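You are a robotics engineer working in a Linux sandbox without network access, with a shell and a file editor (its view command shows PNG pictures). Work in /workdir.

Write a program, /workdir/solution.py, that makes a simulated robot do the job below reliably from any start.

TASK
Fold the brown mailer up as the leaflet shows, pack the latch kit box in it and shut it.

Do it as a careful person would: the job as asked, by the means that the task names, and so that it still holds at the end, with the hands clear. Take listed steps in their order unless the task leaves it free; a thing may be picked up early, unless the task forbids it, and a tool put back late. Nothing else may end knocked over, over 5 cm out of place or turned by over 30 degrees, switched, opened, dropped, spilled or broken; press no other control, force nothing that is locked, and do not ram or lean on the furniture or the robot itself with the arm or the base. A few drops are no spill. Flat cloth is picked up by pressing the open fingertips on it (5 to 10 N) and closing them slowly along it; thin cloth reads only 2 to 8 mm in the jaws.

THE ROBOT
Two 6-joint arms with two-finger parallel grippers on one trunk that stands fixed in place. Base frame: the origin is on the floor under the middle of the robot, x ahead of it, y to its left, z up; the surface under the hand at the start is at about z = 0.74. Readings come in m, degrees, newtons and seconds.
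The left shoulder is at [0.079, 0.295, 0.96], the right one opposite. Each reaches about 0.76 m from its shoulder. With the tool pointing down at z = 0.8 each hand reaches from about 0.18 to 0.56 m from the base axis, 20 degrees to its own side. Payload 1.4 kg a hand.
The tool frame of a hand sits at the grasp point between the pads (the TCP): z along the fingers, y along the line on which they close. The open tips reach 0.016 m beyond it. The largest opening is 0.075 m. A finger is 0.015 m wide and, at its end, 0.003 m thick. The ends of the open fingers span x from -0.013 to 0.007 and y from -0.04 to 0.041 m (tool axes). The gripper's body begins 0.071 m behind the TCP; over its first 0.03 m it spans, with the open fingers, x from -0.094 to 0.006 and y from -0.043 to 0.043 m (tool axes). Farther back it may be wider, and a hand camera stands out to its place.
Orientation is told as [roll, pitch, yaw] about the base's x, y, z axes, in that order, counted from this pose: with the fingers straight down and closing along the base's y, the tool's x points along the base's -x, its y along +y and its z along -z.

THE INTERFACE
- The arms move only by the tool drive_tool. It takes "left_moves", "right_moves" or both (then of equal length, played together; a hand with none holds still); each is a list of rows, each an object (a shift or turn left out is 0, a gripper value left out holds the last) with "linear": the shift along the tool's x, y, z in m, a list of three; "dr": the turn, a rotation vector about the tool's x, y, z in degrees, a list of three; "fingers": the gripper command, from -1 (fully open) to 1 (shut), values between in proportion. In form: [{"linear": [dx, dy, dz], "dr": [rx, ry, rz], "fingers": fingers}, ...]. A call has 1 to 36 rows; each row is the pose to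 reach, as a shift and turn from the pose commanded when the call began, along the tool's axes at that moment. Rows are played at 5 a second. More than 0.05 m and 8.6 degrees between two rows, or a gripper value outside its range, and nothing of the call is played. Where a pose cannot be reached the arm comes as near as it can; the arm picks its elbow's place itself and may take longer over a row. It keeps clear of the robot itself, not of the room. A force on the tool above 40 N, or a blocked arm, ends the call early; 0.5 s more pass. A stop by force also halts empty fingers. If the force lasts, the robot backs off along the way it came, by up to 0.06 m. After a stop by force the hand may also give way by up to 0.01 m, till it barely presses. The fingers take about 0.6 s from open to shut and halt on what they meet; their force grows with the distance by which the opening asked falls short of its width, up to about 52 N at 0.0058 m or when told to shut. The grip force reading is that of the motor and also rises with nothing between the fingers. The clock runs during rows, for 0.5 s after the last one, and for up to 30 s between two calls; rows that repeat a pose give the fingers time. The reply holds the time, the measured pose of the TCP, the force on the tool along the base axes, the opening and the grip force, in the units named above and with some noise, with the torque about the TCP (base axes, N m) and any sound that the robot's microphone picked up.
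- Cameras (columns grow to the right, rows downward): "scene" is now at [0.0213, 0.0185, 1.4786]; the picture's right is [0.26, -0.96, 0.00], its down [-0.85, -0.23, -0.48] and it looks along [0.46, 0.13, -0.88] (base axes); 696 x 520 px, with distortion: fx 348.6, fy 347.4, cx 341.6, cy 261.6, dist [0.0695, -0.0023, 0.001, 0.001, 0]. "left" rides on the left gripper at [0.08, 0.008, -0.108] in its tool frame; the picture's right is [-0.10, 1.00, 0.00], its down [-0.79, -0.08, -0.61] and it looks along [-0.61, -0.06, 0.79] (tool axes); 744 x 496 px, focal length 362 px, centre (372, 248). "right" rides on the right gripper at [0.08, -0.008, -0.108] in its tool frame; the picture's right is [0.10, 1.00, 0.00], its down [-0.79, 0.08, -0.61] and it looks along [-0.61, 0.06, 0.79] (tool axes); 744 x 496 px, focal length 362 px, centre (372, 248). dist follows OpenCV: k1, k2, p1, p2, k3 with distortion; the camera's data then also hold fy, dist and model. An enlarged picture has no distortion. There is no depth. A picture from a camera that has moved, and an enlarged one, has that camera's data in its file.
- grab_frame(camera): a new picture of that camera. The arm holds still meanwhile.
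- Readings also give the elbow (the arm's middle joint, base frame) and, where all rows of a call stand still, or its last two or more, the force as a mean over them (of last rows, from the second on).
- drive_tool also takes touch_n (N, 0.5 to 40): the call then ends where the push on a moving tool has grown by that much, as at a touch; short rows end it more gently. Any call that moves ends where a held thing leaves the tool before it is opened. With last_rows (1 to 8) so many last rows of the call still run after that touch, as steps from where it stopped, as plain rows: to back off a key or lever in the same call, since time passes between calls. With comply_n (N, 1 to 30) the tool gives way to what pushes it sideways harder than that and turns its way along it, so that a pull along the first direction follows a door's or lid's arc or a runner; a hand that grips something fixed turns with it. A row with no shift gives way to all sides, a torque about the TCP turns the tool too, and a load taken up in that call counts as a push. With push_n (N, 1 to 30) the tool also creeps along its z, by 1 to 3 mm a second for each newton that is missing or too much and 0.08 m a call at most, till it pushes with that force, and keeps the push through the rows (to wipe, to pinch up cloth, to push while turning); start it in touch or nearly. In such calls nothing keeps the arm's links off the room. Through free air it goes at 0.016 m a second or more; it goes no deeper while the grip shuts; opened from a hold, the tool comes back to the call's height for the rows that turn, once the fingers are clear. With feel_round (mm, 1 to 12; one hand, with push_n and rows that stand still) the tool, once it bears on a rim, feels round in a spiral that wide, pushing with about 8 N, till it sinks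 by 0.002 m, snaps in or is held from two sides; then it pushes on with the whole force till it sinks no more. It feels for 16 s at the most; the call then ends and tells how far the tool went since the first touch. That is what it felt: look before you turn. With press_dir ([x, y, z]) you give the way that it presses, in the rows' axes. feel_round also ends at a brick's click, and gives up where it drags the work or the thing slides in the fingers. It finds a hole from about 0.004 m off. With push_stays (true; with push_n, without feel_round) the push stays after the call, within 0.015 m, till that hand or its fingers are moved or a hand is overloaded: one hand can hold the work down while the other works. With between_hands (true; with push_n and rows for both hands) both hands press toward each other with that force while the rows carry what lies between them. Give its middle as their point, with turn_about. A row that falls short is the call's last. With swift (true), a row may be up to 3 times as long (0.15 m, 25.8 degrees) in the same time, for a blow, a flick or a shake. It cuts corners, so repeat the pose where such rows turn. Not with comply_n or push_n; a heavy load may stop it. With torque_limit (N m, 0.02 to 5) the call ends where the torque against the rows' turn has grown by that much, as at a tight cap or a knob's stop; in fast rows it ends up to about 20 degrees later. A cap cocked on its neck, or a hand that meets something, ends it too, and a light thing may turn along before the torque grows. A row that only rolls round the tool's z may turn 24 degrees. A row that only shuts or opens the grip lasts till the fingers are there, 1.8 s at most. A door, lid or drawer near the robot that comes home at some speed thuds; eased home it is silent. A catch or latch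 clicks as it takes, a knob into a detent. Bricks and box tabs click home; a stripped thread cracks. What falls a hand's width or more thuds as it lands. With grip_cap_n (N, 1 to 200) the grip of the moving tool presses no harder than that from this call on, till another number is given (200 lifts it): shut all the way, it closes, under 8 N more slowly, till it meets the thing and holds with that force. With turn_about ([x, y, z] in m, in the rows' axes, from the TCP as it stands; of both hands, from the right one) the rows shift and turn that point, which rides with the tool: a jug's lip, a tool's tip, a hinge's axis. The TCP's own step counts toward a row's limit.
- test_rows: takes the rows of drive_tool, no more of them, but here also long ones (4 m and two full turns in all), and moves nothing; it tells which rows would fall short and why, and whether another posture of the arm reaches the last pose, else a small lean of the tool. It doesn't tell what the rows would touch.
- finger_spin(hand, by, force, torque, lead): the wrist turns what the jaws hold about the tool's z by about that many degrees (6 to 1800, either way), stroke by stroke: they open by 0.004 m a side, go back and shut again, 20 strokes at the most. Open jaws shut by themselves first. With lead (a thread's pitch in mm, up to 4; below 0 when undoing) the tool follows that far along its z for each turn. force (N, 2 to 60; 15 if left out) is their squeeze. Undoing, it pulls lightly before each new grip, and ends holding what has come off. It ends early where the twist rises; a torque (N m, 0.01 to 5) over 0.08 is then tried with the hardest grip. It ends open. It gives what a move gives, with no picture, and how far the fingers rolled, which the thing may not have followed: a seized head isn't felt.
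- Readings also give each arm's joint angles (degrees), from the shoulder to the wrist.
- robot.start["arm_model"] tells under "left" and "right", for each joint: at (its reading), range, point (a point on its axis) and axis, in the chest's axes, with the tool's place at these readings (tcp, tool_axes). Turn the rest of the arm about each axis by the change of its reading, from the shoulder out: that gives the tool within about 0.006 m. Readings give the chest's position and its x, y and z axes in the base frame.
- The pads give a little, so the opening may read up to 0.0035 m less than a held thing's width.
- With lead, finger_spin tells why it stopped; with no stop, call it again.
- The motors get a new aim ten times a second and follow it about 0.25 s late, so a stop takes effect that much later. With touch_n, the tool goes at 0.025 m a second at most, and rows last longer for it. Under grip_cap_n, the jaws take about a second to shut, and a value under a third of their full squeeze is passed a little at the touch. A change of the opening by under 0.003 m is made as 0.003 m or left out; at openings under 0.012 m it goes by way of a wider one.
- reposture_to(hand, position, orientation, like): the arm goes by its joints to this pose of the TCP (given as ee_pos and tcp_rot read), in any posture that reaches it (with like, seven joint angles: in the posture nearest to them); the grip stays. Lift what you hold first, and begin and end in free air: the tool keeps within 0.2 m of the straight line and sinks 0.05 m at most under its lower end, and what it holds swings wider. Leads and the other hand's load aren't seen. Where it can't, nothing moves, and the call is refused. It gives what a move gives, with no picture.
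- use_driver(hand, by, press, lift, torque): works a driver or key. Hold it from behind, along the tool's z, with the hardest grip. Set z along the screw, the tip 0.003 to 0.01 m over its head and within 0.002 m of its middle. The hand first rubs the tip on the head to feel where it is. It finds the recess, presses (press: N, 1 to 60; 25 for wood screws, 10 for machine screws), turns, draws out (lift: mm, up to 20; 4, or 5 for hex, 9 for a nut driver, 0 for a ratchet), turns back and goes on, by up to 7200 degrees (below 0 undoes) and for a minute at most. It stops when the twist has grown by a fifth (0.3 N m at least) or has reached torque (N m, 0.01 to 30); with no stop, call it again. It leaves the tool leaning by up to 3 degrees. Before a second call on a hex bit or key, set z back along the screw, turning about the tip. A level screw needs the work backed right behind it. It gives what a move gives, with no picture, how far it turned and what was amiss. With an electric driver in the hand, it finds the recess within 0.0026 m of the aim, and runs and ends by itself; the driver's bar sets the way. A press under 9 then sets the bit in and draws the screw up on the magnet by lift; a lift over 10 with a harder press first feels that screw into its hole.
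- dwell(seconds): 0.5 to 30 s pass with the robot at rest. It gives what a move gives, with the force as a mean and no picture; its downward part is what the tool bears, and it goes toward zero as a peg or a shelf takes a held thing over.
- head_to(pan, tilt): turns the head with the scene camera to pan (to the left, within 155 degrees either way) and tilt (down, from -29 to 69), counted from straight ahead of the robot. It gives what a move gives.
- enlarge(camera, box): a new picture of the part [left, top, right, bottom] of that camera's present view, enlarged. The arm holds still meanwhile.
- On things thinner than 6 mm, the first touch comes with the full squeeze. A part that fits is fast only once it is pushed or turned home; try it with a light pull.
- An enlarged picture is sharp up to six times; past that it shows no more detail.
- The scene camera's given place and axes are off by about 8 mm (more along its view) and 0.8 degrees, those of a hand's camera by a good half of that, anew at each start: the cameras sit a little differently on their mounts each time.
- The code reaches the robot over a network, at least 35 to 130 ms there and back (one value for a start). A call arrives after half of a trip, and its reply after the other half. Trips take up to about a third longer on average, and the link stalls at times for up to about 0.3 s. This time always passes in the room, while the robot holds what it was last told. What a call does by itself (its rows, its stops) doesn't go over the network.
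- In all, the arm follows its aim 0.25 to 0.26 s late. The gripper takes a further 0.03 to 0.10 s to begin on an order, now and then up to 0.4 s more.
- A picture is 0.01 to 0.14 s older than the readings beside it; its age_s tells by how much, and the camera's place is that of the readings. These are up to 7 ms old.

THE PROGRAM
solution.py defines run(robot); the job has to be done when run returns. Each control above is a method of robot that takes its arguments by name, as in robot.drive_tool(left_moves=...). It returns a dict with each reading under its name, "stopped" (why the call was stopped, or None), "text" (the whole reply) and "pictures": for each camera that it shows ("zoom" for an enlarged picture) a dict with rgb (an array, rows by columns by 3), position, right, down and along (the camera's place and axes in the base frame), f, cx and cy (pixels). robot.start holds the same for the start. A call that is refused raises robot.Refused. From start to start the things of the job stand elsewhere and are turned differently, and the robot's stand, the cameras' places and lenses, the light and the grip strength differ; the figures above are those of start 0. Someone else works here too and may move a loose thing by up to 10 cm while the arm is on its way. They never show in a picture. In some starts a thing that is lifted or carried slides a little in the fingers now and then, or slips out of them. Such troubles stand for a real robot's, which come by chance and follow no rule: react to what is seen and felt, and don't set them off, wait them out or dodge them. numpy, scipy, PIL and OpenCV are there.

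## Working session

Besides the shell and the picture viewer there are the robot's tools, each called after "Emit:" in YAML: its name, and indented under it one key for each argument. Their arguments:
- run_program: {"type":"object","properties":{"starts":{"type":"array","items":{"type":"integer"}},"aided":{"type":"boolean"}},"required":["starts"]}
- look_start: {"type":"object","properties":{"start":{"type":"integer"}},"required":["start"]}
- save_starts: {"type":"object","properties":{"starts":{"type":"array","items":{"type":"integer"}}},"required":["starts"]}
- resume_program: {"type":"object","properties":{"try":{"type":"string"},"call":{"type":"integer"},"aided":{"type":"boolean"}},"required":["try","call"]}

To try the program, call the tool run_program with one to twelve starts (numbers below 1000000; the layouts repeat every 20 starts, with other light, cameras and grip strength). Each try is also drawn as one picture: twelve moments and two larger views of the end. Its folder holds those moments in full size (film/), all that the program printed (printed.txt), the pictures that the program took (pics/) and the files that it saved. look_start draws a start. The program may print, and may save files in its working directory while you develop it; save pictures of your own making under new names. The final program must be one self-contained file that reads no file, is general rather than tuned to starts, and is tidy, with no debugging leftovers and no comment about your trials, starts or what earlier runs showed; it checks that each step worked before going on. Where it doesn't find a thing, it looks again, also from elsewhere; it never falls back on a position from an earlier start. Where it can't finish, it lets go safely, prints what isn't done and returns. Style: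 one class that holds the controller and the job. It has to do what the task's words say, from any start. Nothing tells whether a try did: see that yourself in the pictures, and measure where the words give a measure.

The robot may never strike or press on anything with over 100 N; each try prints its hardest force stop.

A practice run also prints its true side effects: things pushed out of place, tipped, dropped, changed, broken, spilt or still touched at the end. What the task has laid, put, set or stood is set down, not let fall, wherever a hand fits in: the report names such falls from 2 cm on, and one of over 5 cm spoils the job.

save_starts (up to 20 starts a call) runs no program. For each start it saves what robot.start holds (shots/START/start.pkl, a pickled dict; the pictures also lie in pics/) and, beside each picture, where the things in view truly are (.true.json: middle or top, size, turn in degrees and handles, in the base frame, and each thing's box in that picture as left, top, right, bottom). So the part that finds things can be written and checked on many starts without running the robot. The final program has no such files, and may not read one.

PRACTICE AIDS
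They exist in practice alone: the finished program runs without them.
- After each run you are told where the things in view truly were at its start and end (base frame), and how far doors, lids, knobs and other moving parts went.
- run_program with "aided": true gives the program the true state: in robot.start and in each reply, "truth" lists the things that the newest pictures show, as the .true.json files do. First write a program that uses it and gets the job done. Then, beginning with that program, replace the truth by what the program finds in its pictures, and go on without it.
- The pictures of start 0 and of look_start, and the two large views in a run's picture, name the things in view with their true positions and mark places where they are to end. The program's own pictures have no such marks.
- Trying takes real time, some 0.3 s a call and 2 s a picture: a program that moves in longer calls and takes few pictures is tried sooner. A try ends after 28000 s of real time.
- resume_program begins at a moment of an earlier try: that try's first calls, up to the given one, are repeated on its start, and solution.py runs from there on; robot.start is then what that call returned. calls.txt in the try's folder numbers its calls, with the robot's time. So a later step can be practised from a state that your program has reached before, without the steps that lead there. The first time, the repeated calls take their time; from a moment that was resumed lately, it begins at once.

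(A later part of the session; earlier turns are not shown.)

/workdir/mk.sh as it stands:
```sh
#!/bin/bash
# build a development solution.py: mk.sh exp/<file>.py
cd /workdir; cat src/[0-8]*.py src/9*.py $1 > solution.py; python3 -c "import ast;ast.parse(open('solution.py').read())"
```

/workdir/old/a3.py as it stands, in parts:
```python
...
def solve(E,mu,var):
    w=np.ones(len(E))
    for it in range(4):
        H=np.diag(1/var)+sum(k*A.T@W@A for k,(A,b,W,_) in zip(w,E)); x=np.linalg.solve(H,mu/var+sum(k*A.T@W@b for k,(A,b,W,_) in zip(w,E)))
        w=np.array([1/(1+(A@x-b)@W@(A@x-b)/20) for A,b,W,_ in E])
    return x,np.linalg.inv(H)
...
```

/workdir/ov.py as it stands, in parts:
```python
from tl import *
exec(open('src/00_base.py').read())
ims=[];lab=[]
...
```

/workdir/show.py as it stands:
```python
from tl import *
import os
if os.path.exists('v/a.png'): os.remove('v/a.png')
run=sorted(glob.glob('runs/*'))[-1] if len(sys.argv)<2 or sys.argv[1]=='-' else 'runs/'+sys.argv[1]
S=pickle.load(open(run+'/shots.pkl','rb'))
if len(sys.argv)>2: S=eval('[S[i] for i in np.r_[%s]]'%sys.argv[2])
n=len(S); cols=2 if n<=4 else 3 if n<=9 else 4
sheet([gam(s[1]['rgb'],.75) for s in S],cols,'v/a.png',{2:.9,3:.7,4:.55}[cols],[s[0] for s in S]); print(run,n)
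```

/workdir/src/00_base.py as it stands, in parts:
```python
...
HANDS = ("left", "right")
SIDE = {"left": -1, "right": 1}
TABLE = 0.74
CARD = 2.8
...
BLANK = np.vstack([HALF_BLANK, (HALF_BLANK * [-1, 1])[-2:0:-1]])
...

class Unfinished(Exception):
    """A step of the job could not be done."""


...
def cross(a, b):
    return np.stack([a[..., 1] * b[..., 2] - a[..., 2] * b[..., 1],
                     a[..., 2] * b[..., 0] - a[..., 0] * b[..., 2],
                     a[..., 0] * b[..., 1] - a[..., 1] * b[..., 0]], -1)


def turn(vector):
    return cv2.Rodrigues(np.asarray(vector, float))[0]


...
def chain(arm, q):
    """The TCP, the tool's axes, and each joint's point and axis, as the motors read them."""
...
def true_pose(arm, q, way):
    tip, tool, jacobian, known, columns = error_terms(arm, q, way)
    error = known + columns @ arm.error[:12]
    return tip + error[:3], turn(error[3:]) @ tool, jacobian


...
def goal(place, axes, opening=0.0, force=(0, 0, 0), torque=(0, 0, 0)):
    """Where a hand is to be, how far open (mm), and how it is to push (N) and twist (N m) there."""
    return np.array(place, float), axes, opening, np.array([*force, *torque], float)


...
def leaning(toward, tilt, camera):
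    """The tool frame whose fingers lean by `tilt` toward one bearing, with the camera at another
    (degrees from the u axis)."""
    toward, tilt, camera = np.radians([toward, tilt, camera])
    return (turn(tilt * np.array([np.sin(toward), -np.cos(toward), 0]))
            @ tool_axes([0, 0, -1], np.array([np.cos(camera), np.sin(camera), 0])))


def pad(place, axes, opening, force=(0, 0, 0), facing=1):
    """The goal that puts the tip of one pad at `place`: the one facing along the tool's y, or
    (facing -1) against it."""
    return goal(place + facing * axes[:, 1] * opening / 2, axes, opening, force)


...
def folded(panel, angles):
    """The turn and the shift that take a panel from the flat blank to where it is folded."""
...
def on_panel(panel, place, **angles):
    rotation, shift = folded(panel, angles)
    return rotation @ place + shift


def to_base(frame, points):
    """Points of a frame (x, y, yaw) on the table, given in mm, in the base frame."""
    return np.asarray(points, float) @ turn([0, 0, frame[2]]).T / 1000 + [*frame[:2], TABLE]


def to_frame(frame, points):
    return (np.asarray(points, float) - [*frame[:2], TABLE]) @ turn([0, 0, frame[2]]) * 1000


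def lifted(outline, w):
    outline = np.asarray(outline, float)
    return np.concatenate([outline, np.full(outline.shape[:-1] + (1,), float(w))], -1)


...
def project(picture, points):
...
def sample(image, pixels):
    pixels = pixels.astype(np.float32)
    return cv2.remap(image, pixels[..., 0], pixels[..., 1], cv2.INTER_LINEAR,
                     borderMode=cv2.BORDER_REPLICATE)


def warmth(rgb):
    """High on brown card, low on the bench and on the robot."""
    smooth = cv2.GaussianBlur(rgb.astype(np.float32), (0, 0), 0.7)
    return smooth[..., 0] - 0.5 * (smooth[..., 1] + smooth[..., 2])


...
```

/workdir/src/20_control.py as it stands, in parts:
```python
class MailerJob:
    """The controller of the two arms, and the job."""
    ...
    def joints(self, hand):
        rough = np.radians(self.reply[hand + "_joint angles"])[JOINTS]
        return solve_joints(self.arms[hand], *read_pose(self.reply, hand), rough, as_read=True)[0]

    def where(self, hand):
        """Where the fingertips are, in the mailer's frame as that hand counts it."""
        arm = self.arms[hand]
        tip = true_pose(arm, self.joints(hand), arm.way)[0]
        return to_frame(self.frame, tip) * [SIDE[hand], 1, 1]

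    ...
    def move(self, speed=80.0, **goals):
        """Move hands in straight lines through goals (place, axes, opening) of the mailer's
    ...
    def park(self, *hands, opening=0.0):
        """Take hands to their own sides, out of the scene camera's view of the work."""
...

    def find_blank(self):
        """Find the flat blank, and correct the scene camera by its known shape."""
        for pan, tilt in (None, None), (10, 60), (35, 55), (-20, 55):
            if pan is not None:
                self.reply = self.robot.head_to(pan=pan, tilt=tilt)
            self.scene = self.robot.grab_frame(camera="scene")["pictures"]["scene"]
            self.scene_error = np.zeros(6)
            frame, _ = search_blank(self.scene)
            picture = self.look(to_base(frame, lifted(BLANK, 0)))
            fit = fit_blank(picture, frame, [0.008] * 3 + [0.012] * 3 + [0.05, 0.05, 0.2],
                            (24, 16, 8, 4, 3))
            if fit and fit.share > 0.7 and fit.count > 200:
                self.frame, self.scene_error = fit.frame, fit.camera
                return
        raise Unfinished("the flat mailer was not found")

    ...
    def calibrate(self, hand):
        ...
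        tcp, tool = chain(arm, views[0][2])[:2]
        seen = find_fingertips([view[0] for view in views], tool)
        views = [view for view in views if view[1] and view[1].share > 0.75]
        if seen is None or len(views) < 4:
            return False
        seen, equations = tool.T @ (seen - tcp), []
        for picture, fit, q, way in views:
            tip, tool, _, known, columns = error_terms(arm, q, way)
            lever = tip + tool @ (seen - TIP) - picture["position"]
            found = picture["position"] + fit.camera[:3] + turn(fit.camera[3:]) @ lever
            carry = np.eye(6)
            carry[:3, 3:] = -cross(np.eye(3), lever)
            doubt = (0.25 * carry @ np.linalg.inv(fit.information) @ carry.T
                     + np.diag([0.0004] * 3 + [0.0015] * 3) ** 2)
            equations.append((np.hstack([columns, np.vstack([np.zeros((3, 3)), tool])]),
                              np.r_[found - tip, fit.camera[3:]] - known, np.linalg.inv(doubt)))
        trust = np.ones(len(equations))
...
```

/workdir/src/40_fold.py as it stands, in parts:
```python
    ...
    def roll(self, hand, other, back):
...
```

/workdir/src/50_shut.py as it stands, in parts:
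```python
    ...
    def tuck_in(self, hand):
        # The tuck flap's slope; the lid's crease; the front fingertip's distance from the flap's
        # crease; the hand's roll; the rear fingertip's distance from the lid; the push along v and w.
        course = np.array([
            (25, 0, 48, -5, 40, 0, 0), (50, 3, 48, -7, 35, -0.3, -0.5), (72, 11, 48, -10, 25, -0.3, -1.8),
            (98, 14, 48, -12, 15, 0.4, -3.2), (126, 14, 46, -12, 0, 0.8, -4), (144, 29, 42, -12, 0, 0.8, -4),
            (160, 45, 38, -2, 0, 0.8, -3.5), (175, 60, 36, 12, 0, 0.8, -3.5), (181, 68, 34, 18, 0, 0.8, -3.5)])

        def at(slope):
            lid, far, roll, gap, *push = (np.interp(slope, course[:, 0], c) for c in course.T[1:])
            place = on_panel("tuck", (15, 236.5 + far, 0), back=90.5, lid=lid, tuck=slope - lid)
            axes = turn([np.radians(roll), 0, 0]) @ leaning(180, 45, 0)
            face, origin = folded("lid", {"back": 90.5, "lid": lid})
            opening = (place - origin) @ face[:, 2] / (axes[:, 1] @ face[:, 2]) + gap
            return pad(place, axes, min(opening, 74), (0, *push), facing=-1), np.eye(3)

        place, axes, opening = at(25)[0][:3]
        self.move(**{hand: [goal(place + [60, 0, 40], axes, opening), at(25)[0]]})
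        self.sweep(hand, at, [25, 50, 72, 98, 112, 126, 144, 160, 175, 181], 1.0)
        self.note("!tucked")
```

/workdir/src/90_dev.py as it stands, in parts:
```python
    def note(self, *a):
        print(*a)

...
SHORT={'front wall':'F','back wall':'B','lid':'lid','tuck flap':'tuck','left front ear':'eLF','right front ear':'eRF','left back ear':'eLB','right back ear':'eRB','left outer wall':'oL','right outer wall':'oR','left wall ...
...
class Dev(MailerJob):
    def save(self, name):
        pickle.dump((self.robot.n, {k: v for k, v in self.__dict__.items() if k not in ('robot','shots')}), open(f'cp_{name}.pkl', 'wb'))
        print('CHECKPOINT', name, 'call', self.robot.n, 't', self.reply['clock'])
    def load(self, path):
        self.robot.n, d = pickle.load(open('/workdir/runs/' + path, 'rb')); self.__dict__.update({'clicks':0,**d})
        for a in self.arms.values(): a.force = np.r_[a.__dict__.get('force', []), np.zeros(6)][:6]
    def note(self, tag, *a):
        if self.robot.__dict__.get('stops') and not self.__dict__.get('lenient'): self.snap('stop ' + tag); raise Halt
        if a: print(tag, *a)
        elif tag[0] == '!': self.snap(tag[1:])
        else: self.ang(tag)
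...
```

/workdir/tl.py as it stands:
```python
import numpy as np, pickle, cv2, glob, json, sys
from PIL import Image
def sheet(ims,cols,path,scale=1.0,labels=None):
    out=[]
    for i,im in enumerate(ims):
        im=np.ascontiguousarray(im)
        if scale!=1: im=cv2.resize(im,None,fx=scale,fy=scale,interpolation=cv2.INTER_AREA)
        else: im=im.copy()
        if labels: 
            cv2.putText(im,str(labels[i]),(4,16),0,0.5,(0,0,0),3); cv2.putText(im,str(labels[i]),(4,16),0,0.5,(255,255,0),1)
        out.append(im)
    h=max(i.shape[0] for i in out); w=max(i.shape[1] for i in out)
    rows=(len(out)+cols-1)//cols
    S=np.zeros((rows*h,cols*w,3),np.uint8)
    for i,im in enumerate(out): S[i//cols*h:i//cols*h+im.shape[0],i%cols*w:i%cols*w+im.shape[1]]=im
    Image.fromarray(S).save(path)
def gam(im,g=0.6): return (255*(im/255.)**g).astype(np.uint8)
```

Emit:
resume_program:
  try: "074_start0"
  call: 418
  aided: true

```text
start 0: the program ran to its end; ended at 761 s after 11 calls; force stops 0; side effects: spares mailer lid is still touched; spares mailer flap is still touched; picture: runs/075_start0/film.png
truly, at the start (base frame, m): brown mailer middle [0.375, 0.164, 0.741], turned -127.0 degrees; latch kit box middle [0.454, -0.119, 0.754], turned -2.0 degrees; brown mailer inside top [0.379, 0.162, 0.743], turned -127.0 degrees; brown mailer front wall middle [0.303, 0.218, 0.741], turned to 0.0 degrees (shut 90.0, open 0.0); brown mailer left front ear middle [0.373, 0.311, 0.741], turned to -0.0 degrees (shut 90.0, open 0.0); brown mailer left outer wall middle [0.45, 0.264, 0.741], turned to -0.0 degrees (shut 90.0, open 0.0); brown mailer right front ear middle [0.234, 0.124, 0.741], turned to -0.0 degrees (shut 90.0, open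 0.0); brown mailer right outer wall middle [0.301, 0.064, 0.741], turned to -0.0 degrees (shut 90.0, open 0.0); brown mailer back wall middle [0.448, 0.11, 0.741], turned to -0.0 degrees (shut 90.0, open 0.0); brown mailer left wall top middle [0.471, 0.292, 0.741], turned to 0.0 degrees (shut 90.0, open 0.0); brown mailer left back ear middle [0.516, 0.204, 0.741], turned to 0.0 degrees (shut 90.0, open 0.0); brown mailer right wall top middle [0.28, 0.036, 0.741], turned to 0.0 degrees (shut 90.0, open 0.0); brown mailer left inner wall middle [0.491, 0.32, 0.741], turned to 0.0 degrees (shut 90.0, open 0.0); brown mailer right back ear middle [0.378, 0.018, 0.741], turned to 0.0 degrees (shut 90.0, open 0.0); brown mailer right inner wall middle [0.259, 0.008, 0.741], turned to 0.0 degrees (shut 90.0, open 0.0); brown mailer lid middle [0.519, 0.057, 0.741], turned to -0.0 degrees (shut 90.0, open 0.0)
truly, at the end (base frame, m): brown mailer middle [0.415, 0.028, 0.741], turned -90.0 degrees; latch kit box middle [0.415, 0.026, 0.757], turned 90.0 degrees; brown mailer tuck flap middle [0.371, 0.028, 0.827], turned to 118.5 degrees (shut 90.0, open 0.0); brown mailer lid middle [0.421, 0.028, 0.83], turned to 62.5 degrees (shut 90.0, open 0.0); brown mailer right lid wing middle [0.409, -0.055, 0.809], turned to 88.4 degrees (shut 90.0, open 0.0); brown mailer front wall middle [0.355, 0.028, 0.773], turned to 89.6 degrees (shut 90.0, open 0.0); brown mailer right wall top middle [0.414, -0.063, 0.805], turned to 90.4 degrees (shut 90.0, open 0.0); brown mailer right inner wall middle [0.414, -0.059, 0.773], turned to 89.0 degrees (shut 90.0, open 0.0); brown mailer right outer wall middle [0.414, -0.066, 0.773], turned to 89.6 degrees (shut 90.0, open 0.0);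 brown mailer back wall middle [0.473, 0.027, 0.773], turned to 91.2 degrees (shut 90.0, open 0.0); brown mailer left lid wing middle [0.41, 0.11, 0.809], turned to 88.4 degrees (shut 90.0, open 0.0); brown mailer right back ear middle [0.446, -0.063, 0.771], turned to 89.5 degrees (shut 90.0, open 0.0); brown mailer left wall top middle [0.415, 0.118, 0.805], turned to 82.6 degrees (shut 90.0, open 0.0); brown mailer left inner wall middle [0.415, 0.114, 0.774], turned to 96.7 degrees (shut 90.0, open 0.0); brown mailer left outer wall middle [0.415, 0.121, 0.773], turned to 89.6 degrees (shut 90.0, open 0.0); mailer leaflet middle [0.816, 0.167, 0.873], turned -93.0 degrees
truly, parts that move: brown mailer front wall turns from 90 (shut) to 0 (open) degrees: 0 at the start, 0 to 89.6 on the way, 89.6 at the end; brown mailer left front ear turns from 90 (shut) to 0 (open) degrees: -0 at the start, -0 to -0 on the way, -0 at the end; brown mailer left outer wall turns from 90 (shut) to 0 (open) degrees: -0 at the start, -0 to 89.6 on the way, 89.6 at the end; brown mailer right front ear turns from 90 (shut) to 0 (open) degrees: -0 at the start, -0 to -0 on the way, -0 at the end; brown mailer right outer wall turns from 90 (shut) to 0 (open) degrees: -0 at the start, -0 to 89.6 on the way, 89.6 at the end; brown mailer back wall turns from 90 (shut) to 0 (open) degrees: -0 at the start, -0 to 91.2 on the way, 91.2 at the end; brown mailer left wall top turns from 90 (shut) to 0 (open) degrees: 0 at the start, 0 to 82.6 on the way, 82.6 at the end; brown mailer left back ear turns from 90 (shut) to 0 (open) degrees: 0 at the start, 0 to 0 on the way, 0 at the end
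[50 [-2.3 -0.8  5.2]] lid=5.1 tuck=49 | 0 0 y0.0 |
[72 [-3.1  0.4  2.6]] B=91 lid=11 tuck=62 | 0 -0 y-0.0 | r:18 25 184 F(-2 2 2)
[98 [-2.6 -0.5 -0.7]] lid=14 tuck=82 | 0 -0 y-0.0 | r:18 17 163 F(1 0 3)
[112 [-0.5  2.2  0.7]] tuck=96 | 0 -0 y-0.0 | r:15 14 151 F(1 1 3)
[126 [ 0.6 -1.2 -3.1]] lid=12 tuck=111 | -0 -1 y-0.1 | r:14 17 147 F(1 1 4)
[144 [ 0.5 -9.6 -5.4]] lid=16 tuck=121 | -0 -1 y-0.1 | r:15 12 131 F(0 3 4)
[160 [ 1.3 -9.3 -9.9]] lid=29 wL=85 | -0 -1 y-0.1 | r:14 -1 118 F(1 2 4)
[175 [ 1.2 -4.  -6.1]] lid=49 wL=88 wR=88 | -0 -1 y-0.1 | r:14 -16 96 F(-0 1 5)
[181 [ 0.4 -0.7 -2.4]] lid=62 tuck=119 | -0 -1 y-0.1 | r:15 -23 83 F(-1 1 5)
[tucked] B=91 F=90 eRB=90 iL=97 iR=89 lid=62 oL=90 oR=90 tL=83 tR=90 tuck=118 wL=88 wR=88 | -0 -1 y-0.1 |
CHECKPOINT tucked call 429 t 761.0
0.0525
```

```bash
cd /workdir
python3 - <<'E'
s=open('src/50_shut.py').read()
s=s.replace('''(144, 29, 42, -12, 0, 0.8, -4),
            (160, 45, 38, -2, 0, 0.8, -3.5), (175, 60, 36, 12, 0, 0.8, -3.5), (181, 68, 34, 18, 0, 0.8, -3.5)])''','''(144, 29, 42, -12, 2, -1.2, -5),
            (160, 45, 38, -2, 2, -0.8, -5.5), (175, 60, 36, 12, 2, 0, -5), (185, 73, 30, 20, 2, 0.3, -5)])''')
s=s.replace("160, 175, 181], 1.0)","160, 175, 185], 1.0)")
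s+='''
    def press_lid(self, hand):
        def at(lid, far, roll, opening, push):
            face = folded("lid", {"back": 90.5, "lid": lid})[0]
            return pad(on_panel("lid", (15, 121.9 + far, 0), back=90.5, lid=lid),
                       turn([np.radians(roll), 0, 0]) @ leaning(180, 45, 0), opening, push * face[:, 2])

        self.move(30, **{hand: [at(74, 62, 15, 70, 4)]})
        self.note("opened")
        self.move(30, **{hand: [at(80, 80, 5, 60, 4)]})
        self.note("a")
        self.move(30, **{hand: [at(90, 98, 0, 45, 5), at(91, 98, 0, 45, 9)]})
        self.note("b")
        self.reply = self.robot.dwell(seconds=15)
        self.note("!pressed")
        self.move(30, **{hand: [at(90, 98, 0, 45, 0), at(75, 98, 0, 45, 0)]})
        self.move(**{hand: [goal((80, -40, 140), leaning(180, 45, 0), 45)]})
'''
open('src/50_shut.py','w').write(s)
E
cat > exp/w2.py <<'E'
def experiment(j):
    j.load('074_start0/cp_tuck.pkl'); j.verbose=1
    j.tuck_in('right'); j.save('tucked'); j.press_lid('right'); j.park('right'); j.note('!shut')
    j.reply=j.robot.dwell(seconds=30); j.note('!later')
E
./mk.sh exp/w2.py
```

```text
(no output)
```

Emit:
resume_program:
  try: "074_start0"
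  call: 418
  aided: true

```text
start 0: the program ran to its end; ended at 820 s after 22 calls; force stops 0; side effects: none; picture: runs/076_start0/film.png
truly, at the start (base frame, m): brown mailer middle [0.375, 0.164, 0.741], turned -127.0 degrees; latch kit box middle [0.454, -0.119, 0.754], turned -2.0 degrees; brown mailer inside top [0.379, 0.162, 0.743], turned -127.0 degrees; brown mailer front wall middle [0.303, 0.218, 0.741], turned to 0.0 degrees (shut 90.0, open 0.0); brown mailer left front ear middle [0.373, 0.311, 0.741], turned to -0.0 degrees (shut 90.0, open 0.0); brown mailer left outer wall middle [0.45, 0.264, 0.741], turned to -0.0 degrees (shut 90.0, open 0.0); brown mailer right front ear middle [0.234, 0.124, 0.741], turned to -0.0 degrees (shut 90.0, open 0.0); brown mailer right outer wall middle [0.301, 0.064, 0.741], turned to -0.0 degrees (shut 90.0, open 0.0); brown mailer back wall middle [0.448, 0.11, 0.741], turned to -0.0 degrees (shut 90.0, open 0.0); brown mailer left wall top middle [0.471, 0.292, 0.741], turned to 0.0 degrees (shut 90.0, open 0.0); brown mailer left back ear middle [0.516, 0.204, 0.741], turned to 0.0 degrees (shut 90.0, open 0.0); brown mailer right wall top middle [0.28, 0.036, 0.741], turned to 0.0 degrees (shut 90.0, open 0.0); brown mailer left inner wall middle [0.491, 0.32, 0.741], turned to 0.0 degrees (shut 90.0, open 0.0); brown mailer right back ear middle [0.378, 0.018, 0.741], turned to 0.0 degrees (shut 90.0, open 0.0); brown mailer right inner wall middle [0.259, 0.008, 0.741], turned to 0.0 degrees (shut 90.0, open 0.0); brown mailer lid middle [0.519, 0.057, 0.741], turned to -0.0 degrees (shut 90.0, open 0.0)
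truly, at the end (base frame, m): brown mailer middle [0.402, 0.024, 0.741], turned -92.0 degrees; latch kit box middle [0.403, 0.022, 0.757], turned 88.0 degrees; brown mailer inside top [0.406, 0.024, 0.743], turned -92.0 degrees; brown mailer left wall top middle [0.405, 0.114, 0.805], turned to 82.6 degrees (shut 90.0, open 0.0); brown mailer left outer wall middle [0.405, 0.117, 0.773], turned to 89.6 degrees (shut 90.0, open 0.0); brown mailer left inner wall middle [0.405, 0.11, 0.774], turned to 96.7 degrees (shut 90.0, open 0.0); brown mailer left lid wing middle [0.405, 0.106, 0.779], turned to 89.1 degrees (shut 90.0, open 0.0); ice chest middle [0.517, -0.73, 0.828], turned -90.0 degrees; brown mailer right wall top middle [0.399, -0.066, 0.805], turned to 90.2 degrees (shut 90.0, open 0.0)
truly, parts that move: brown mailer front wall turns from 90 (shut) to 0 (open) degrees: 0 at the start, 0 to 89.6 on the way, 89.2 at the end; brown mailer left front ear turns from 90 (shut) to 0 (open) degrees: -0 at the start, -0 to 89.5 on the way, 89.5 at the end; brown mailer left outer wall turns from 90 (shut) to 0 (open) degrees: -0 at the start, -0 to 89.6 on the way, 89.6 at the end; brown mailer right front ear turns from 90 (shut) to 0 (open) degrees: -0 at the start, -0 to -0 on the way, -0 at the end; brown mailer right outer wall turns from 90 (shut) to 0 (open) degrees: -0 at the start, -0 to 89.6 on the way, 89.6 at the end; brown mailer back wall turns from 90 (shut) to 0 (open) degrees: -0 at the start, -0 to 91.2 on the way, 91.2 at the end; brown mailer left wall top turns from 90 (shut) to 0 (open) degrees: 0 at the start, 0 to 82.6 on the way, 82.6 at the end; brown mailer left back ear turns from 90 (shut) to 0 (open) degrees: 0 at the start, 0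 to 0 on the way, 0 at the end
[50 [-2.6  0.3  2.4]] lid=4.4 tuck=49 | 0 0 y0.0 |
[72 [-3.   0.1  3.5]] B=91 lid=12 tuck=62 | 0 -0 y0.0 | r:18 25 183 F(-1 2 1)
[98 [-1.7 -0.7 -0.5]] lid=14 tuck=83 | 0 -0 y0.0 | r:17 17 163 F(1 0 3)
[112 [-1.1  1.2  1.5]] tuck=98 | 0 -0 y0.0 | r:16 15 151 F(1 0 3)
[126 [-0.4 -0.9 -2.6]] lid=12 tuck=111 | -0 -0 y0.0 | r:15 17 146 F(1 1 4)
[144 [-0.1 -4.4 -5.7]] lid=19 tuck=116 | -0 -0 y-0.0 | r:15 8 131 F(1 3 5)
[160 [-0.3  4.8 -2.1]] lid=43 tuck=110 wL=88 wR=88 | -0 -0 y-0.0 | r:15 -14 110 F(1 2 7)
[175 [-1.6  8.8  6.7]] lid=67 tuck=104 | -0 -0 y-0.0 | r:17 -28 84 F(-0 1 4)
[185 [-2.1  3.6  4.8]] lid=76 tuck=107 | -0 -0 y-0.0 | r:17 -29 71 F(-1 1 3)
[tucked] B=91 F=90 eLF=90 iL=97 iR=89 lid=76 oL=90 oR=90 tL=83 tR=90 tuck=107 wL=89 wR=89 | -0 -0 y-0.0 |
CHECKPOINT tucked call 429 t 761.5
[opened] F=87 tuck=99 | 2 -9 y-0.8 UP1 t2 | r:16 -36 71 F(1 0 5)
[a] F=89 lid=84 tuck=95 | 3 -11 y-1.3 | r:19 -53 69 F(-0 0 1)
[b] lid=91 tuck=88 | 3 -14 y-1.6 | r:19 -57 61 F(2 -1 13)
[pressed] B=91 F=89 eLF=90 iL=97 iR=89 lid=91 oL=90 oR=90 tL=83 tR=90 tuck=88 wL=89 wR=89 | 3 -14 y-1.6 |
[shut] eLF=90 iL=97 oL=90 tL=83 tR=90 wL=89 | 3 -14 y-1.6 |
[later] eLF=90 iL=97 oL=90 tL=83 tR=90 wL=89 | 3 -14 y-1.6 |
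```

```bash
cd /workdir; python3 show.py
```

```text
runs/076_start0 4
```

View /workdir/v/a.png

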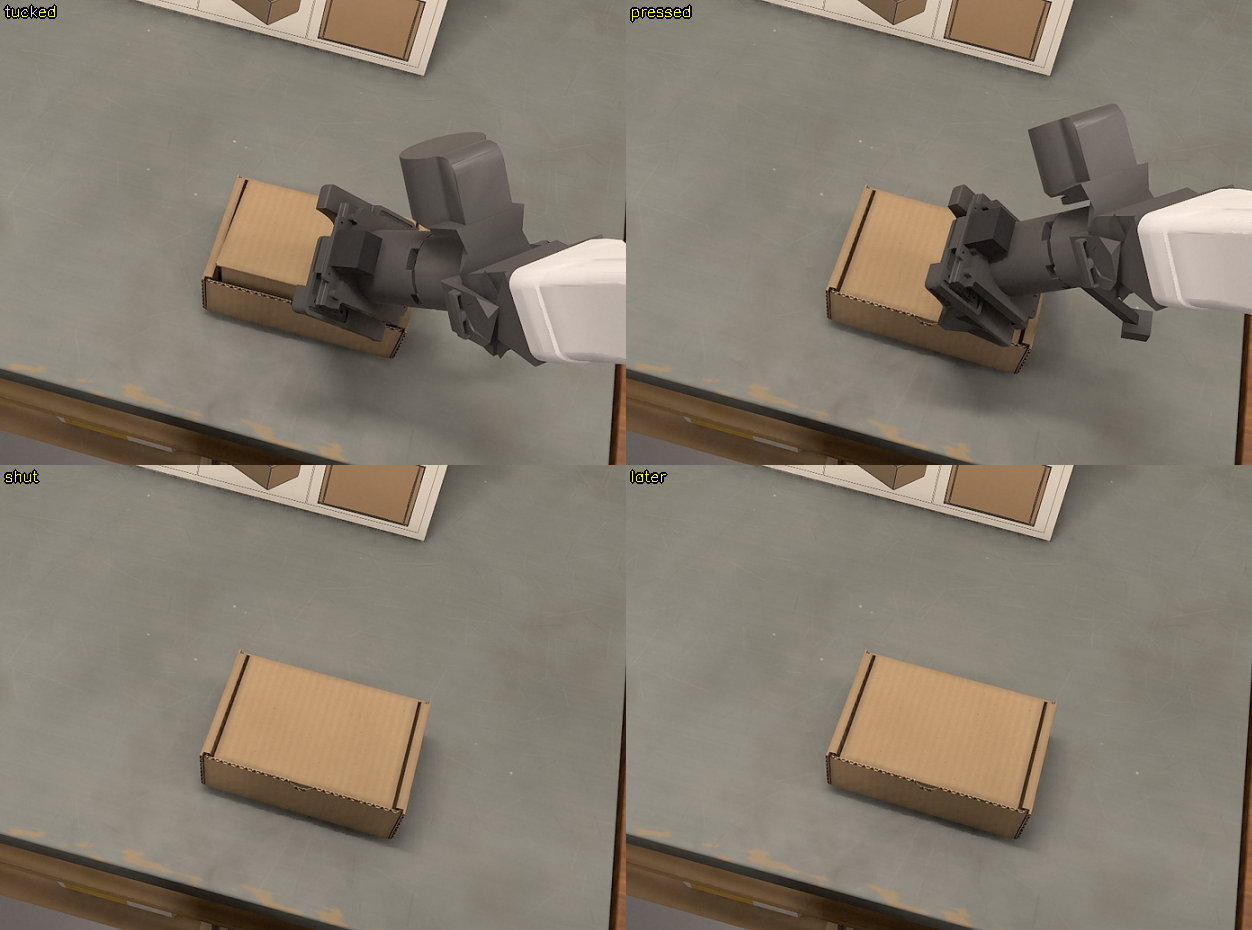

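```bash
cd /workdir
cp -r src old/src_076
python3 - <<'E'
import json,glob
for n in range(20):
    T={}
    for f in glob.glob(f'/workdir/shots/{n}/pics/*.true.json'):
        d=json.load(open(f)); d=d if isinstance(d,list) else d.get('things',d)
        for t in d: T[t['name']]=t
    s=f'{n:2d} '
    for k,t in T.items():
        if k.startswith('brown mailer '): continue
        c=t.get('centre') or t.get('top'); s+=f"{k.replace('brown ','').replace('mailer leaflet','leaf').replace('latch kit box','kit')}({c[0]:.2f},{c[1]:.2f},{t.get('yaw',0):.0f}) "
    print(s)
print(T.get('mailer leaflet'))
E
```

```text
 0 mailer(0.38,0.16,-127) kit(0.45,-0.12,-2) 
 1 mailer(0.34,0.14,-118) kit(0.33,-0.18,139) 
 2 mailer(0.31,0.13,-106) kit(0.36,-0.22,-92) 
 3 mailer(0.42,0.08,-129) kit(0.39,-0.19,91) 
 4 mailer(0.41,0.23,-115) kit(0.47,-0.06,-18) 
 5 mailer(0.37,0.25,-64) kit(0.52,-0.07,-153) 
 6 mailer(0.33,0.21,-55) kit(0.47,-0.06,-29) 
 7 mailer(0.33,0.28,-106) kit(0.47,-0.01,-45) 
 8 mailer(0.36,0.20,-103) kit(0.40,-0.17,-32) 
 9 mailer(0.45,0.20,-90) kit(0.56,-0.18,-65) 
10 mailer(0.30,0.14,-108) kit(0.46,-0.16,-104) 
11 mailer(0.31,0.13,-78) kit(0.43,-0.17,79) 
12 mailer(0.39,0.03,-98) kit(0.38,-0.29,-95) 
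13 mailer(0.36,0.09,-69) kit(0.33,-0.24,89) 
14 mailer(0.35,0.18,-109) kit(0.42,-0.14,0) 
15 mailer(0.35,0.16,-112) kit(0.46,-0.19,18) 
16 mailer(0.41,0.07,-113) kit(0.46,-0.15,152) 
17 mailer(0.34,0.26,-97) kit(0.34,-0.06,-1) 
18 mailer(0.34,0.21,-84) kit(0.47,-0.13,17) 
19 mailer(0.36,0.24,-71) kit(0.37,-0.06,115) 
None
```

```bash
cd /workdir; cat > o.py <<'E'
from geo import *
ims=[]
for n in range(20):
    st=pickle.load(open(f'shots/{n}/start.pkl','rb')); p=st['pictures']['scene']
    y,x=np.meshgrid(np.arange(.55,-.55,-.0035),np.arange(.9,.1,-.0035))
    im=np.ascontiguousarray(gam(sample(p['rgb'],project(p,np.stack([x,y,np.full_like(x,TABLE)],-1))),.75))
    P=to_base((.36,.03,-np.pi/2),lifted(BLANK,0)); px=np.c_[(.55-P[:,1])/.0035,(.9-P[:,0])/.0035]
    cv2.polylines(im,[px.astype(np.int32)],True,(255,0,0),1)
    P=to_base((.55,-.23,-2.1),[(52,25,0),(-52,25,0),(-52,-25,0),(52,-25,0)]); px=np.c_[(.55-P[:,1])/.0035,(.9-P[:,0])/.0035]
    cv2.polylines(im,[px.astype(np.int32)],True,(0,255,0),1)
    ims.append(im)
sheet(ims,5,'v/a.png',1,[str(n) for n in range(20)])
E
OMP_NUM_THREADS=1 python3 o.py
```

```text
(no output)
```

View /workdir/v/a.png

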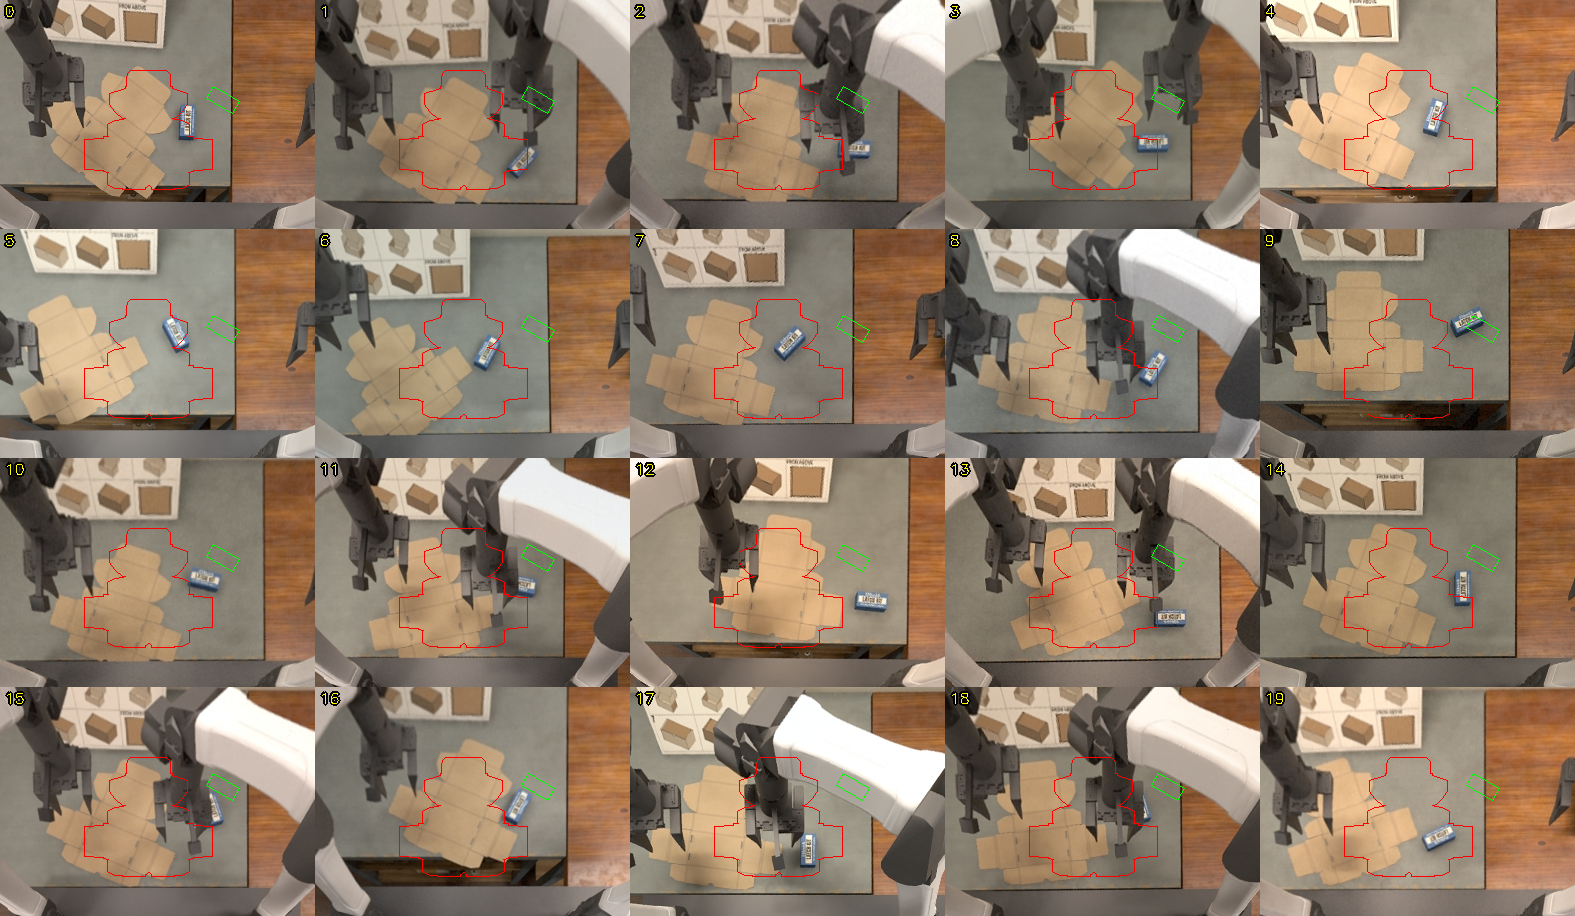

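```bash
cd /workdir; cat > src/06_model.py <<'E'
def own_side(creases, hand):
    """The creases' angles under the names that they have on a hand's side."""
    return {name.removeprefix(hand + " "): angle for name, angle in creases.items()}


def build_model():
    """The panels, each with its side and the half-planes that bound it, and points along their
    edges, each with its panel's number and its outward normal."""
    panels, owners, points, normals = [], [], [], []
    for panel, outline in OUTLINES.items():
        outline, hands = np.array(outline, float), HANDS
        if panel in MIDDLE or panel is None:
            outline, hands = np.vstack([outline, outline[::-1] * [-1, 1]]), ["right"]
        sides = np.roll(outline, -1, 0) - outline
        lengths = np.linalg.norm(sides, axis=1)
        outward = sides[:, ::-1] * [1, -1] / lengths[:, None]
        for hand in hands:
            for corner, side, length, normal in zip(outline, sides, lengths, outward):
                count = int(length / 5)
                points += [(*corner + side * (k + 0.5) / count, CARD / 2) for k in range(count)]
                normals += [(*normal, 0)] * count
                owners += [len(panels)] * count
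            panels.append((hand, panel, outward, np.sum(outward * outline, 1)))
    return SimpleNamespace(panels=panels, owners=np.array(owners), points=np.array(points),
                           normals=np.array(normals))


MODEL = build_model()


def pose_model(creases):
    """Each panel's turn and shift, and the place of each edge point."""
    turns, shifts = [], []
    for hand, panel, _, _ in MODEL.panels:
        rotation, shift = folded(panel, own_side(creases, hand))
        turns.append(rotation * [[SIDE[hand]], [1], [1]])
        shifts.append(shift * [SIDE[hand], 1, 1])
    turns, shifts = np.array(turns), np.array(shifts)
    return turns, shifts, np.einsum("nij,nj->ni", turns[MODEL.owners], MODEL.points) + shifts[MODEL.owners]


def first_hit(turns, shifts, eye, points):
    """How far behind each point its line of sight first meets a panel, and which."""
    lengths = np.linalg.norm(points - eye, axis=1)
    depths = np.full((len(turns), len(points)), np.inf)
    for k, (_, _, outward, bounds) in enumerate(MODEL.panels):
        origin, rays = (eye - shifts[k]) @ turns[k], (points - eye) @ turns[k]
        share = (CARD / 2 - origin[2]) / np.where(rays[:, 2] == 0, 1e-9, rays[:, 2])
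        inside = np.all((origin[:2] + share[:, None] * rays[:, :2]) @ outward.T <= bounds, 1)
        depths[k, inside] = ((share - 1) * lengths)[inside]
    return depths.min(0), depths.argmin(0)


def visible_edges(view, frame, creases):
    """The model's edge points that a view should show: their numbers, their offsets to the card's
    surface, their pixels and outward normals, and whether they lie on the outline."""
    turns, shifts, points = pose_model(creases)
    eye, faces = to_frame(frame, view.picture["position"]), turns[MODEL.owners, :, 2]
    normals = np.einsum("nij,nj->ni", turns[MODEL.owners], MODEL.normals)
    across = cross(points - eye, cross(normals, faces))
    across /= np.linalg.norm(across, axis=1)[:, None] * np.where(np.sum(across * normals, 1) < 0, -1, 1)[:, None]
    offsets = faces * CARD / 2 * np.sign(np.sum(across * faces, 1))[:, None]
    depths, hits = first_hit(turns, shifts, eye, np.vstack([points - across, points + offsets + 2.5 * across]))
    (inner, outer), (own, beyond) = depths.reshape(2, -1), hits.reshape(2, -1)
    outline = np.isinf(outer)
    flush = (outer < 6) & (np.abs(np.sum(turns[beyond, :, 2] * faces, 1)) > 0.9)
    offsets[~outline] = 0
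    pixels = project(view.picture, to_base(frame, points + offsets))
    out = project(view.picture, to_base(frame, points + offsets + across)) - pixels
    seen = (((own == MODEL.owners) | (inner > -4)) & (outer > -6) & ~flush
            & (sample(view.clear, pixels[None])[0] > 0))
    return np.flatnonzero(seen), offsets[seen], pixels[seen], out[seen], outline[seen]


def edge_strength(view, pixels, out, outline, steps):
    """How much the picture looks like the expected edges, `steps` mm outward from them: the
    outline is a fall of warmth, any other edge a step or a dark line in brightness."""
    grid = pixels[:, None] + out[:, None] * steps[:, None]
    along = out[:, None, ::-1] * [1, -1]

    def read(image, at):
        return sum(sample(image, grid + at * out[:, None] + k * along) for k in (-2, 0, 2)) / 3

    fall = (read(view.warmth, -1) - read(view.warmth, 1)) / view.contrast
    before, on, after = (read(view.light, at) for at in (-2.5, 0, 2.5))
    step = np.abs(read(view.light, -1) - read(view.light, 1))
    return np.where(outline[:, None], fall, np.maximum(np.minimum(before, after) - on, 0.7 * step) / 0.15)


def make_view(picture, capsules):
    """A picture made ready for fitting, with the arms' capsules (two ends, radius) masked."""
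    clear = np.zeros(picture["rgb"].shape[:2], np.uint8)
    clear[6:-6, 6:-6] = 1
    for first, last, radius in capsules:
        for centre in np.linspace(first, last, 8):
            depth = (centre - picture["position"]) @ picture["along"]
            if depth > 0.1:
                cv2.circle(clear, np.clip(project(picture, centre), -9999, 9999).astype(int),
                           int(radius * picture["f"] / depth), 0, -1)
    image = warmth(picture["rgb"])
    low, high = np.percentile(image, (30, 90))
    light = cv2.GaussianBlur(picture["rgb"].astype(np.float32).mean(2), (0, 0), 0.7)
    return SimpleNamespace(picture=picture, clear=clear, warmth=image, light=np.log(light + 15),
                           contrast=max(0.3 * (high - low), 5))


def support(view, frame, creases):
    """For each edge point in view, how well the picture bears it out, from 0 to 1."""
    _, _, pixels, out, outline = visible_edges(view, frame, creases)
    if len(pixels) == 0:
        return np.zeros(1)
    strength = edge_strength(view, pixels, out, outline, np.array([-1.5, 0, 1.5]))
    return np.clip((strength * [0.8, 1, 0.8]).max(1), 0, 1)


def score(view, frame, creases):
    return float(np.sum(support(view, frame, creases) - 0.45))


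def refine(view, frame, creases, reaches, spread=5.0):
    """Fit the frame and the creases' angles to the nearest edges within `reaches` mm."""
    names = list(creases)
    start = np.array([*frame, *creases.values()], float)
    scale, x = np.array([0.05, 0.05, 0.3] + [spread] * len(names)), np.zeros(len(start))

    def state(y):
        values = start + y * scale
        return values[:3], dict(zip(names, values[3:]))

    for reach in reaches:
        index, offsets, pixels, out, outline = visible_edges(view, *state(x))
        if len(index) < 40:
            break
        steps = np.arange(-reach, reach + 0.1, 0.5)
        strength = edge_strength(view, pixels, out, outline, steps)
        best = (strength * (1 - 0.5 * (steps / reach) ** 2)).argmax(1)
        found = np.clip(strength[np.arange(len(best)), best], 0, 1)
        weights = (found > 0.4) * found * np.where(outline, 1, 0.3)
        targets, normals = pixels + out * steps[best, None], out / np.sum(out * out, 1)[:, None]

        def misses(y):
            now, angles = state(y)
            at = project(view.picture, to_base(now, pose_model(angles)[2][index] + offsets))
            return np.sum((at - targets) * normals, 1)

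        miss = misses(x)
        slope = np.column_stack([misses(x + 0.01 * e) - miss for e in np.eye(len(x))]) / 0.01
        step = np.zeros(len(x))
        for width in np.array([1, 0.5, 0.3, 0.2, 0.2]) * max(reach, 3):
            trust = 0.2 * weights / (1 + ((miss + slope @ step) / width) ** 2) / max(reach / 3, 1) ** 2
            step = -np.linalg.solve(slope.T * trust @ slope + np.eye(len(x)), slope.T * trust @ miss + x)
        x = x + step
    return state(x)


E
python3 - <<'E'
s=open('src/00_base.py').read()
s=s.replace('''

class Unfinished''','''MIDDLE = ("front", "back", "lid", "tuck")
# Their outlines, counterclockwise; None is the floor.
OUTLINES = {
    None: [(93.2, -59), (93.2, 59)], "front": [(90, -121.8), (90, -59)],
    "back": [(90, 59), (90, 121.9)], "lid": [(82.2, 121.9), (82.2, 236.5)],
    "tuck": [(77.3, 236.5), (77.3, 272), (70.5, 286.7), (56, 293.5)],
    "front_ear": [(90, -62), (90, -120.3), (119, -118.3), (144, -104.5), (144, -62)],
    "back_ear": [(90, 62), (144, 62), (144, 104.5), (119, 118.3), (90, 120.3)],
    "outer": [(93.2, -60.6), (156.3, -60.6), (156.3, 60.6), (93.2, 60.6)],
    "top": [(156.3, -56.5), (163.1, -56.5), (163.1, 56.5), (156.3, 56.5)],
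    "inner": [(163.1, -56.5), (223.5, -53.5), (223.5, 53.5), (163.1, 56.5)],
    "wing": [(82.2, 124), (91, 125.5), (109, 139), (127, 160), (135.5, 173), (135.5, 212),
             (82.2, 230.5)]}


class Unfinished''',1)
open('src/00_base.py','w').write(s)
s=open('src/20_control.py').read()
s=s.replace('''    def find_blank(self):''','''    def capsules(self):
        """Rough shapes round both arms: two ends and a radius each."""
        shapes = []
        for hand, arm in self.arms.items():
            q = self.joints(hand)
            tip, tool, _ = true_pose(arm, q, 0.0)
            points, axes = chain(arm, q)[2:]
            half = self.reply[hand + "_opening"] * 500
            in_tool = [((-52, 0, -105), (-52, 0, -190), 58), ((73, 0, -130), (-20, 0, -130), 17),
                       ((-51, -25, -100), (-51, 25, -100), 58), ((73, 0, -130), (73, 0, -130), 30)]
            for y in half + 3, -half - 3:
                in_tool += [((-6, y, -3), (-16, y, -60), 12), ((-18, y, -35), (-45, y, -70), 28)]
            shapes += [(tip + tool @ a / 1000, tip + tool @ b / 1000, r / 1000) for a, b, r in in_tool]
            shapes += [(points[2], points[3], 0.06), (points[3], points[4], 0.05),
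                       (points[4] - 0.07 * axes[4], points[4] + 0.07 * axes[4], 0.045)]
        return shapes

    def find_blank(self):''')
open('src/20_control.py','w').write(s)
E
cat > vt.py <<'E'
"""offline vision test helpers"""
from geo import *
import time
NAME={'F':'front','B':'back','lid':'lid','tuck':'tuck'}
for s,h in (('L','left'),('R','right')):
    NAME.update({f'e{s}F':h+' front_ear',f'e{s}B':h+' back_ear','o'+s:h+' outer','t'+s:h+' top','i'+s:h+' inner','w'+s:h+' wing'})
exec([l for l in open('src/90_dev.py') if l.startswith('SHORT')][0])
def true_creases(truth): return {NAME[SHORT[n[13:]]]:t['now'] for n,t in truth.items() if n[13:] in SHORT}
def overlay(view,frame,cr):
    im=np.ascontiguousarray(gam(view.picture['rgb'],.75)); im[view.clear==0]=im[view.clear==0]*[.6,.6,1]
    _,_,px,out,ol=visible_edges(view,frame,cr); s=support(view,frame,cr)
    for p,o,v in zip(px,ol,s): cv2.circle(im,(int(p[0]*16),int(p[1]*16)),20,((0,255,0) if o else (0,255,255)) if v>.45 else (255,0,0),-1,cv2.LINE_AA,4)
    return im
def old_shots(runs,cp='runs/069_start0/cp_left.pkl'):
    d=pickle.load(open(cp,'rb'))[1]; j=MailerJob.__new__(MailerJob); j.arms=d['arms']; last={n:0. for n in NAME.values()}
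    for r in runs:
        for tag,pic,frame,truth,hands in pickle.load(open(f'runs/{r}_start0/shots.pkl','rb')):
            j.joints=lambda h:hands[h][0]; j.reply={h+'_opening':hands[h][1] for h in HANDS}
            last={**last,**true_creases(truth)}
            yield tag,make_view(pic,j.capsules()),frame,last,truth
E
cat > o.py <<'E'
from vt import *
ims=[];T=[]
for k,(tag,view,frame,cr,truth) in enumerate(old_shots(['069','071','073','074','076'])):
    t=time.time(); f,c=refine(view,frame,cr,(12,8,5,3,3)); t=time.time()-t
    m=truth.get('brown mailer',{}); s=support(view,f,c)
    print(k,tag,'%.2fs'%t,(f-[*m['centre'][:2],np.radians(m['yaw'])])*[1000,1000,57.3] if m else '',m.get('tilt'),len(s),'%.2f'%s.mean(),{n:round(c[n]-cr[n]) for n in c if abs(c[n]-cr[n])>2.5})
    if k in (3,4,9,12,17,22): ims.append(overlay(view,f,c)); T.append(tag)
sheet(ims,3,'v/a.png',.8,T)
E
OMP_NUM_THREADS=1 python3 o.py
```

```text
0 tipped 0.09s [ 6.5 20.4 -3.9] 9 305 0.68 {'tuck': 3, 'left outer': 4}
1 in 0.10s [ 6.7 20.2 -3.6] 9 289 0.67 {'lid': 3, 'tuck': 3, 'left outer': 3}
2 over 0.11s [-1.5  6.5 -0.7] 0 373 0.27 {}
3 back 0.11s [-1.8  6.1  0.3] 0 440 0.63 {}
4 carried 0.11s [-1.3  6.5  0.1] 0 529 0.87 {}
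5 back_ear 0.11s [-2.1  5.9 -0.2] 0 411 0.88 {'right back_ear': 3}
6 front_ear 0.11s [-1.1  6.9 -0.2] 0 457 0.90 {}
7 back_ear 0.11s [-1.5  6.1  0.3] 0 417 0.91 {}
8 front_ear 0.11s [-1.3  6.1  0.1] 0 491 0.90 {}
9 ears 0.12s [-1.4  6.3  0.1] 0 564 0.90 {}
10 under 0.11s [ 1.8  6.1 -0.4] 3 544 0.78 {'lid': -4}
11 rolled 0.10s [-0.2  6.  -0.3] 2 378 0.92 {'left outer': 4}
12 under 0.12s [-0.1  5.6 -0.4] 2 601 0.90 {}
13 stop !rolled 0.10s [-1.3  6.  -0.5] 0 336 0.93 {}
14 palm 0.10s [-1.2  5.2  0. ] 0 374 0.94 {}
15 box 0.12s [-1.5  6.8 -0.5] 0 678 0.90 {'left top': 4, 'left inner': 3}
16 inside 0.09s [-1.3  6.6 -0.5] 0 165 0.97 {'left outer': 5, 'right outer': 3}
17 packed 0.12s [-1.5  6.  -0.4] 0 638 0.92 {'left front_ear': -3, 'left top': 4, 'left inner': 4, 'right top': 3, 'right inner': 3}
18 wing 0.11s [-1.4  8.2  0.2] 0 482 0.90 {}
19 w1 0.12s [-1.4  7.1  0.2] 0 621 0.94 {}
20 wing 0.11s [-2.2  7.   0.1] 0 511 0.92 {}
21 w2 0.11s [-2.1  6.6  0.1] 0 649 0.92 {'left top': 4, 'left inner': 4}
22 tuck 0.11s [-1.9  6.6  0.1] 0 512 0.88 {'front': 3, 'left top': 3}
23 creased 0.13s [-1.9  6.4 -0.6] 0 690 0.85 {}
24 tucked 0.11s [-1.8  7.  -0.1] 0 310 0.91 {'right outer': 5}
25 tucked 0.10s [-1.7  7.1 -0.3] 0 268 0.97 {}
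26 pressed 0.10s [-1.5  7.8 -0. ] 0 354 0.98 {}
27 shut 0.12s [-1.6  5.6 -0.1] 0 588 0.97 {}
28 later 0.12s [-1.5  6.2 -0.1] 0 565 0.96 {}
```

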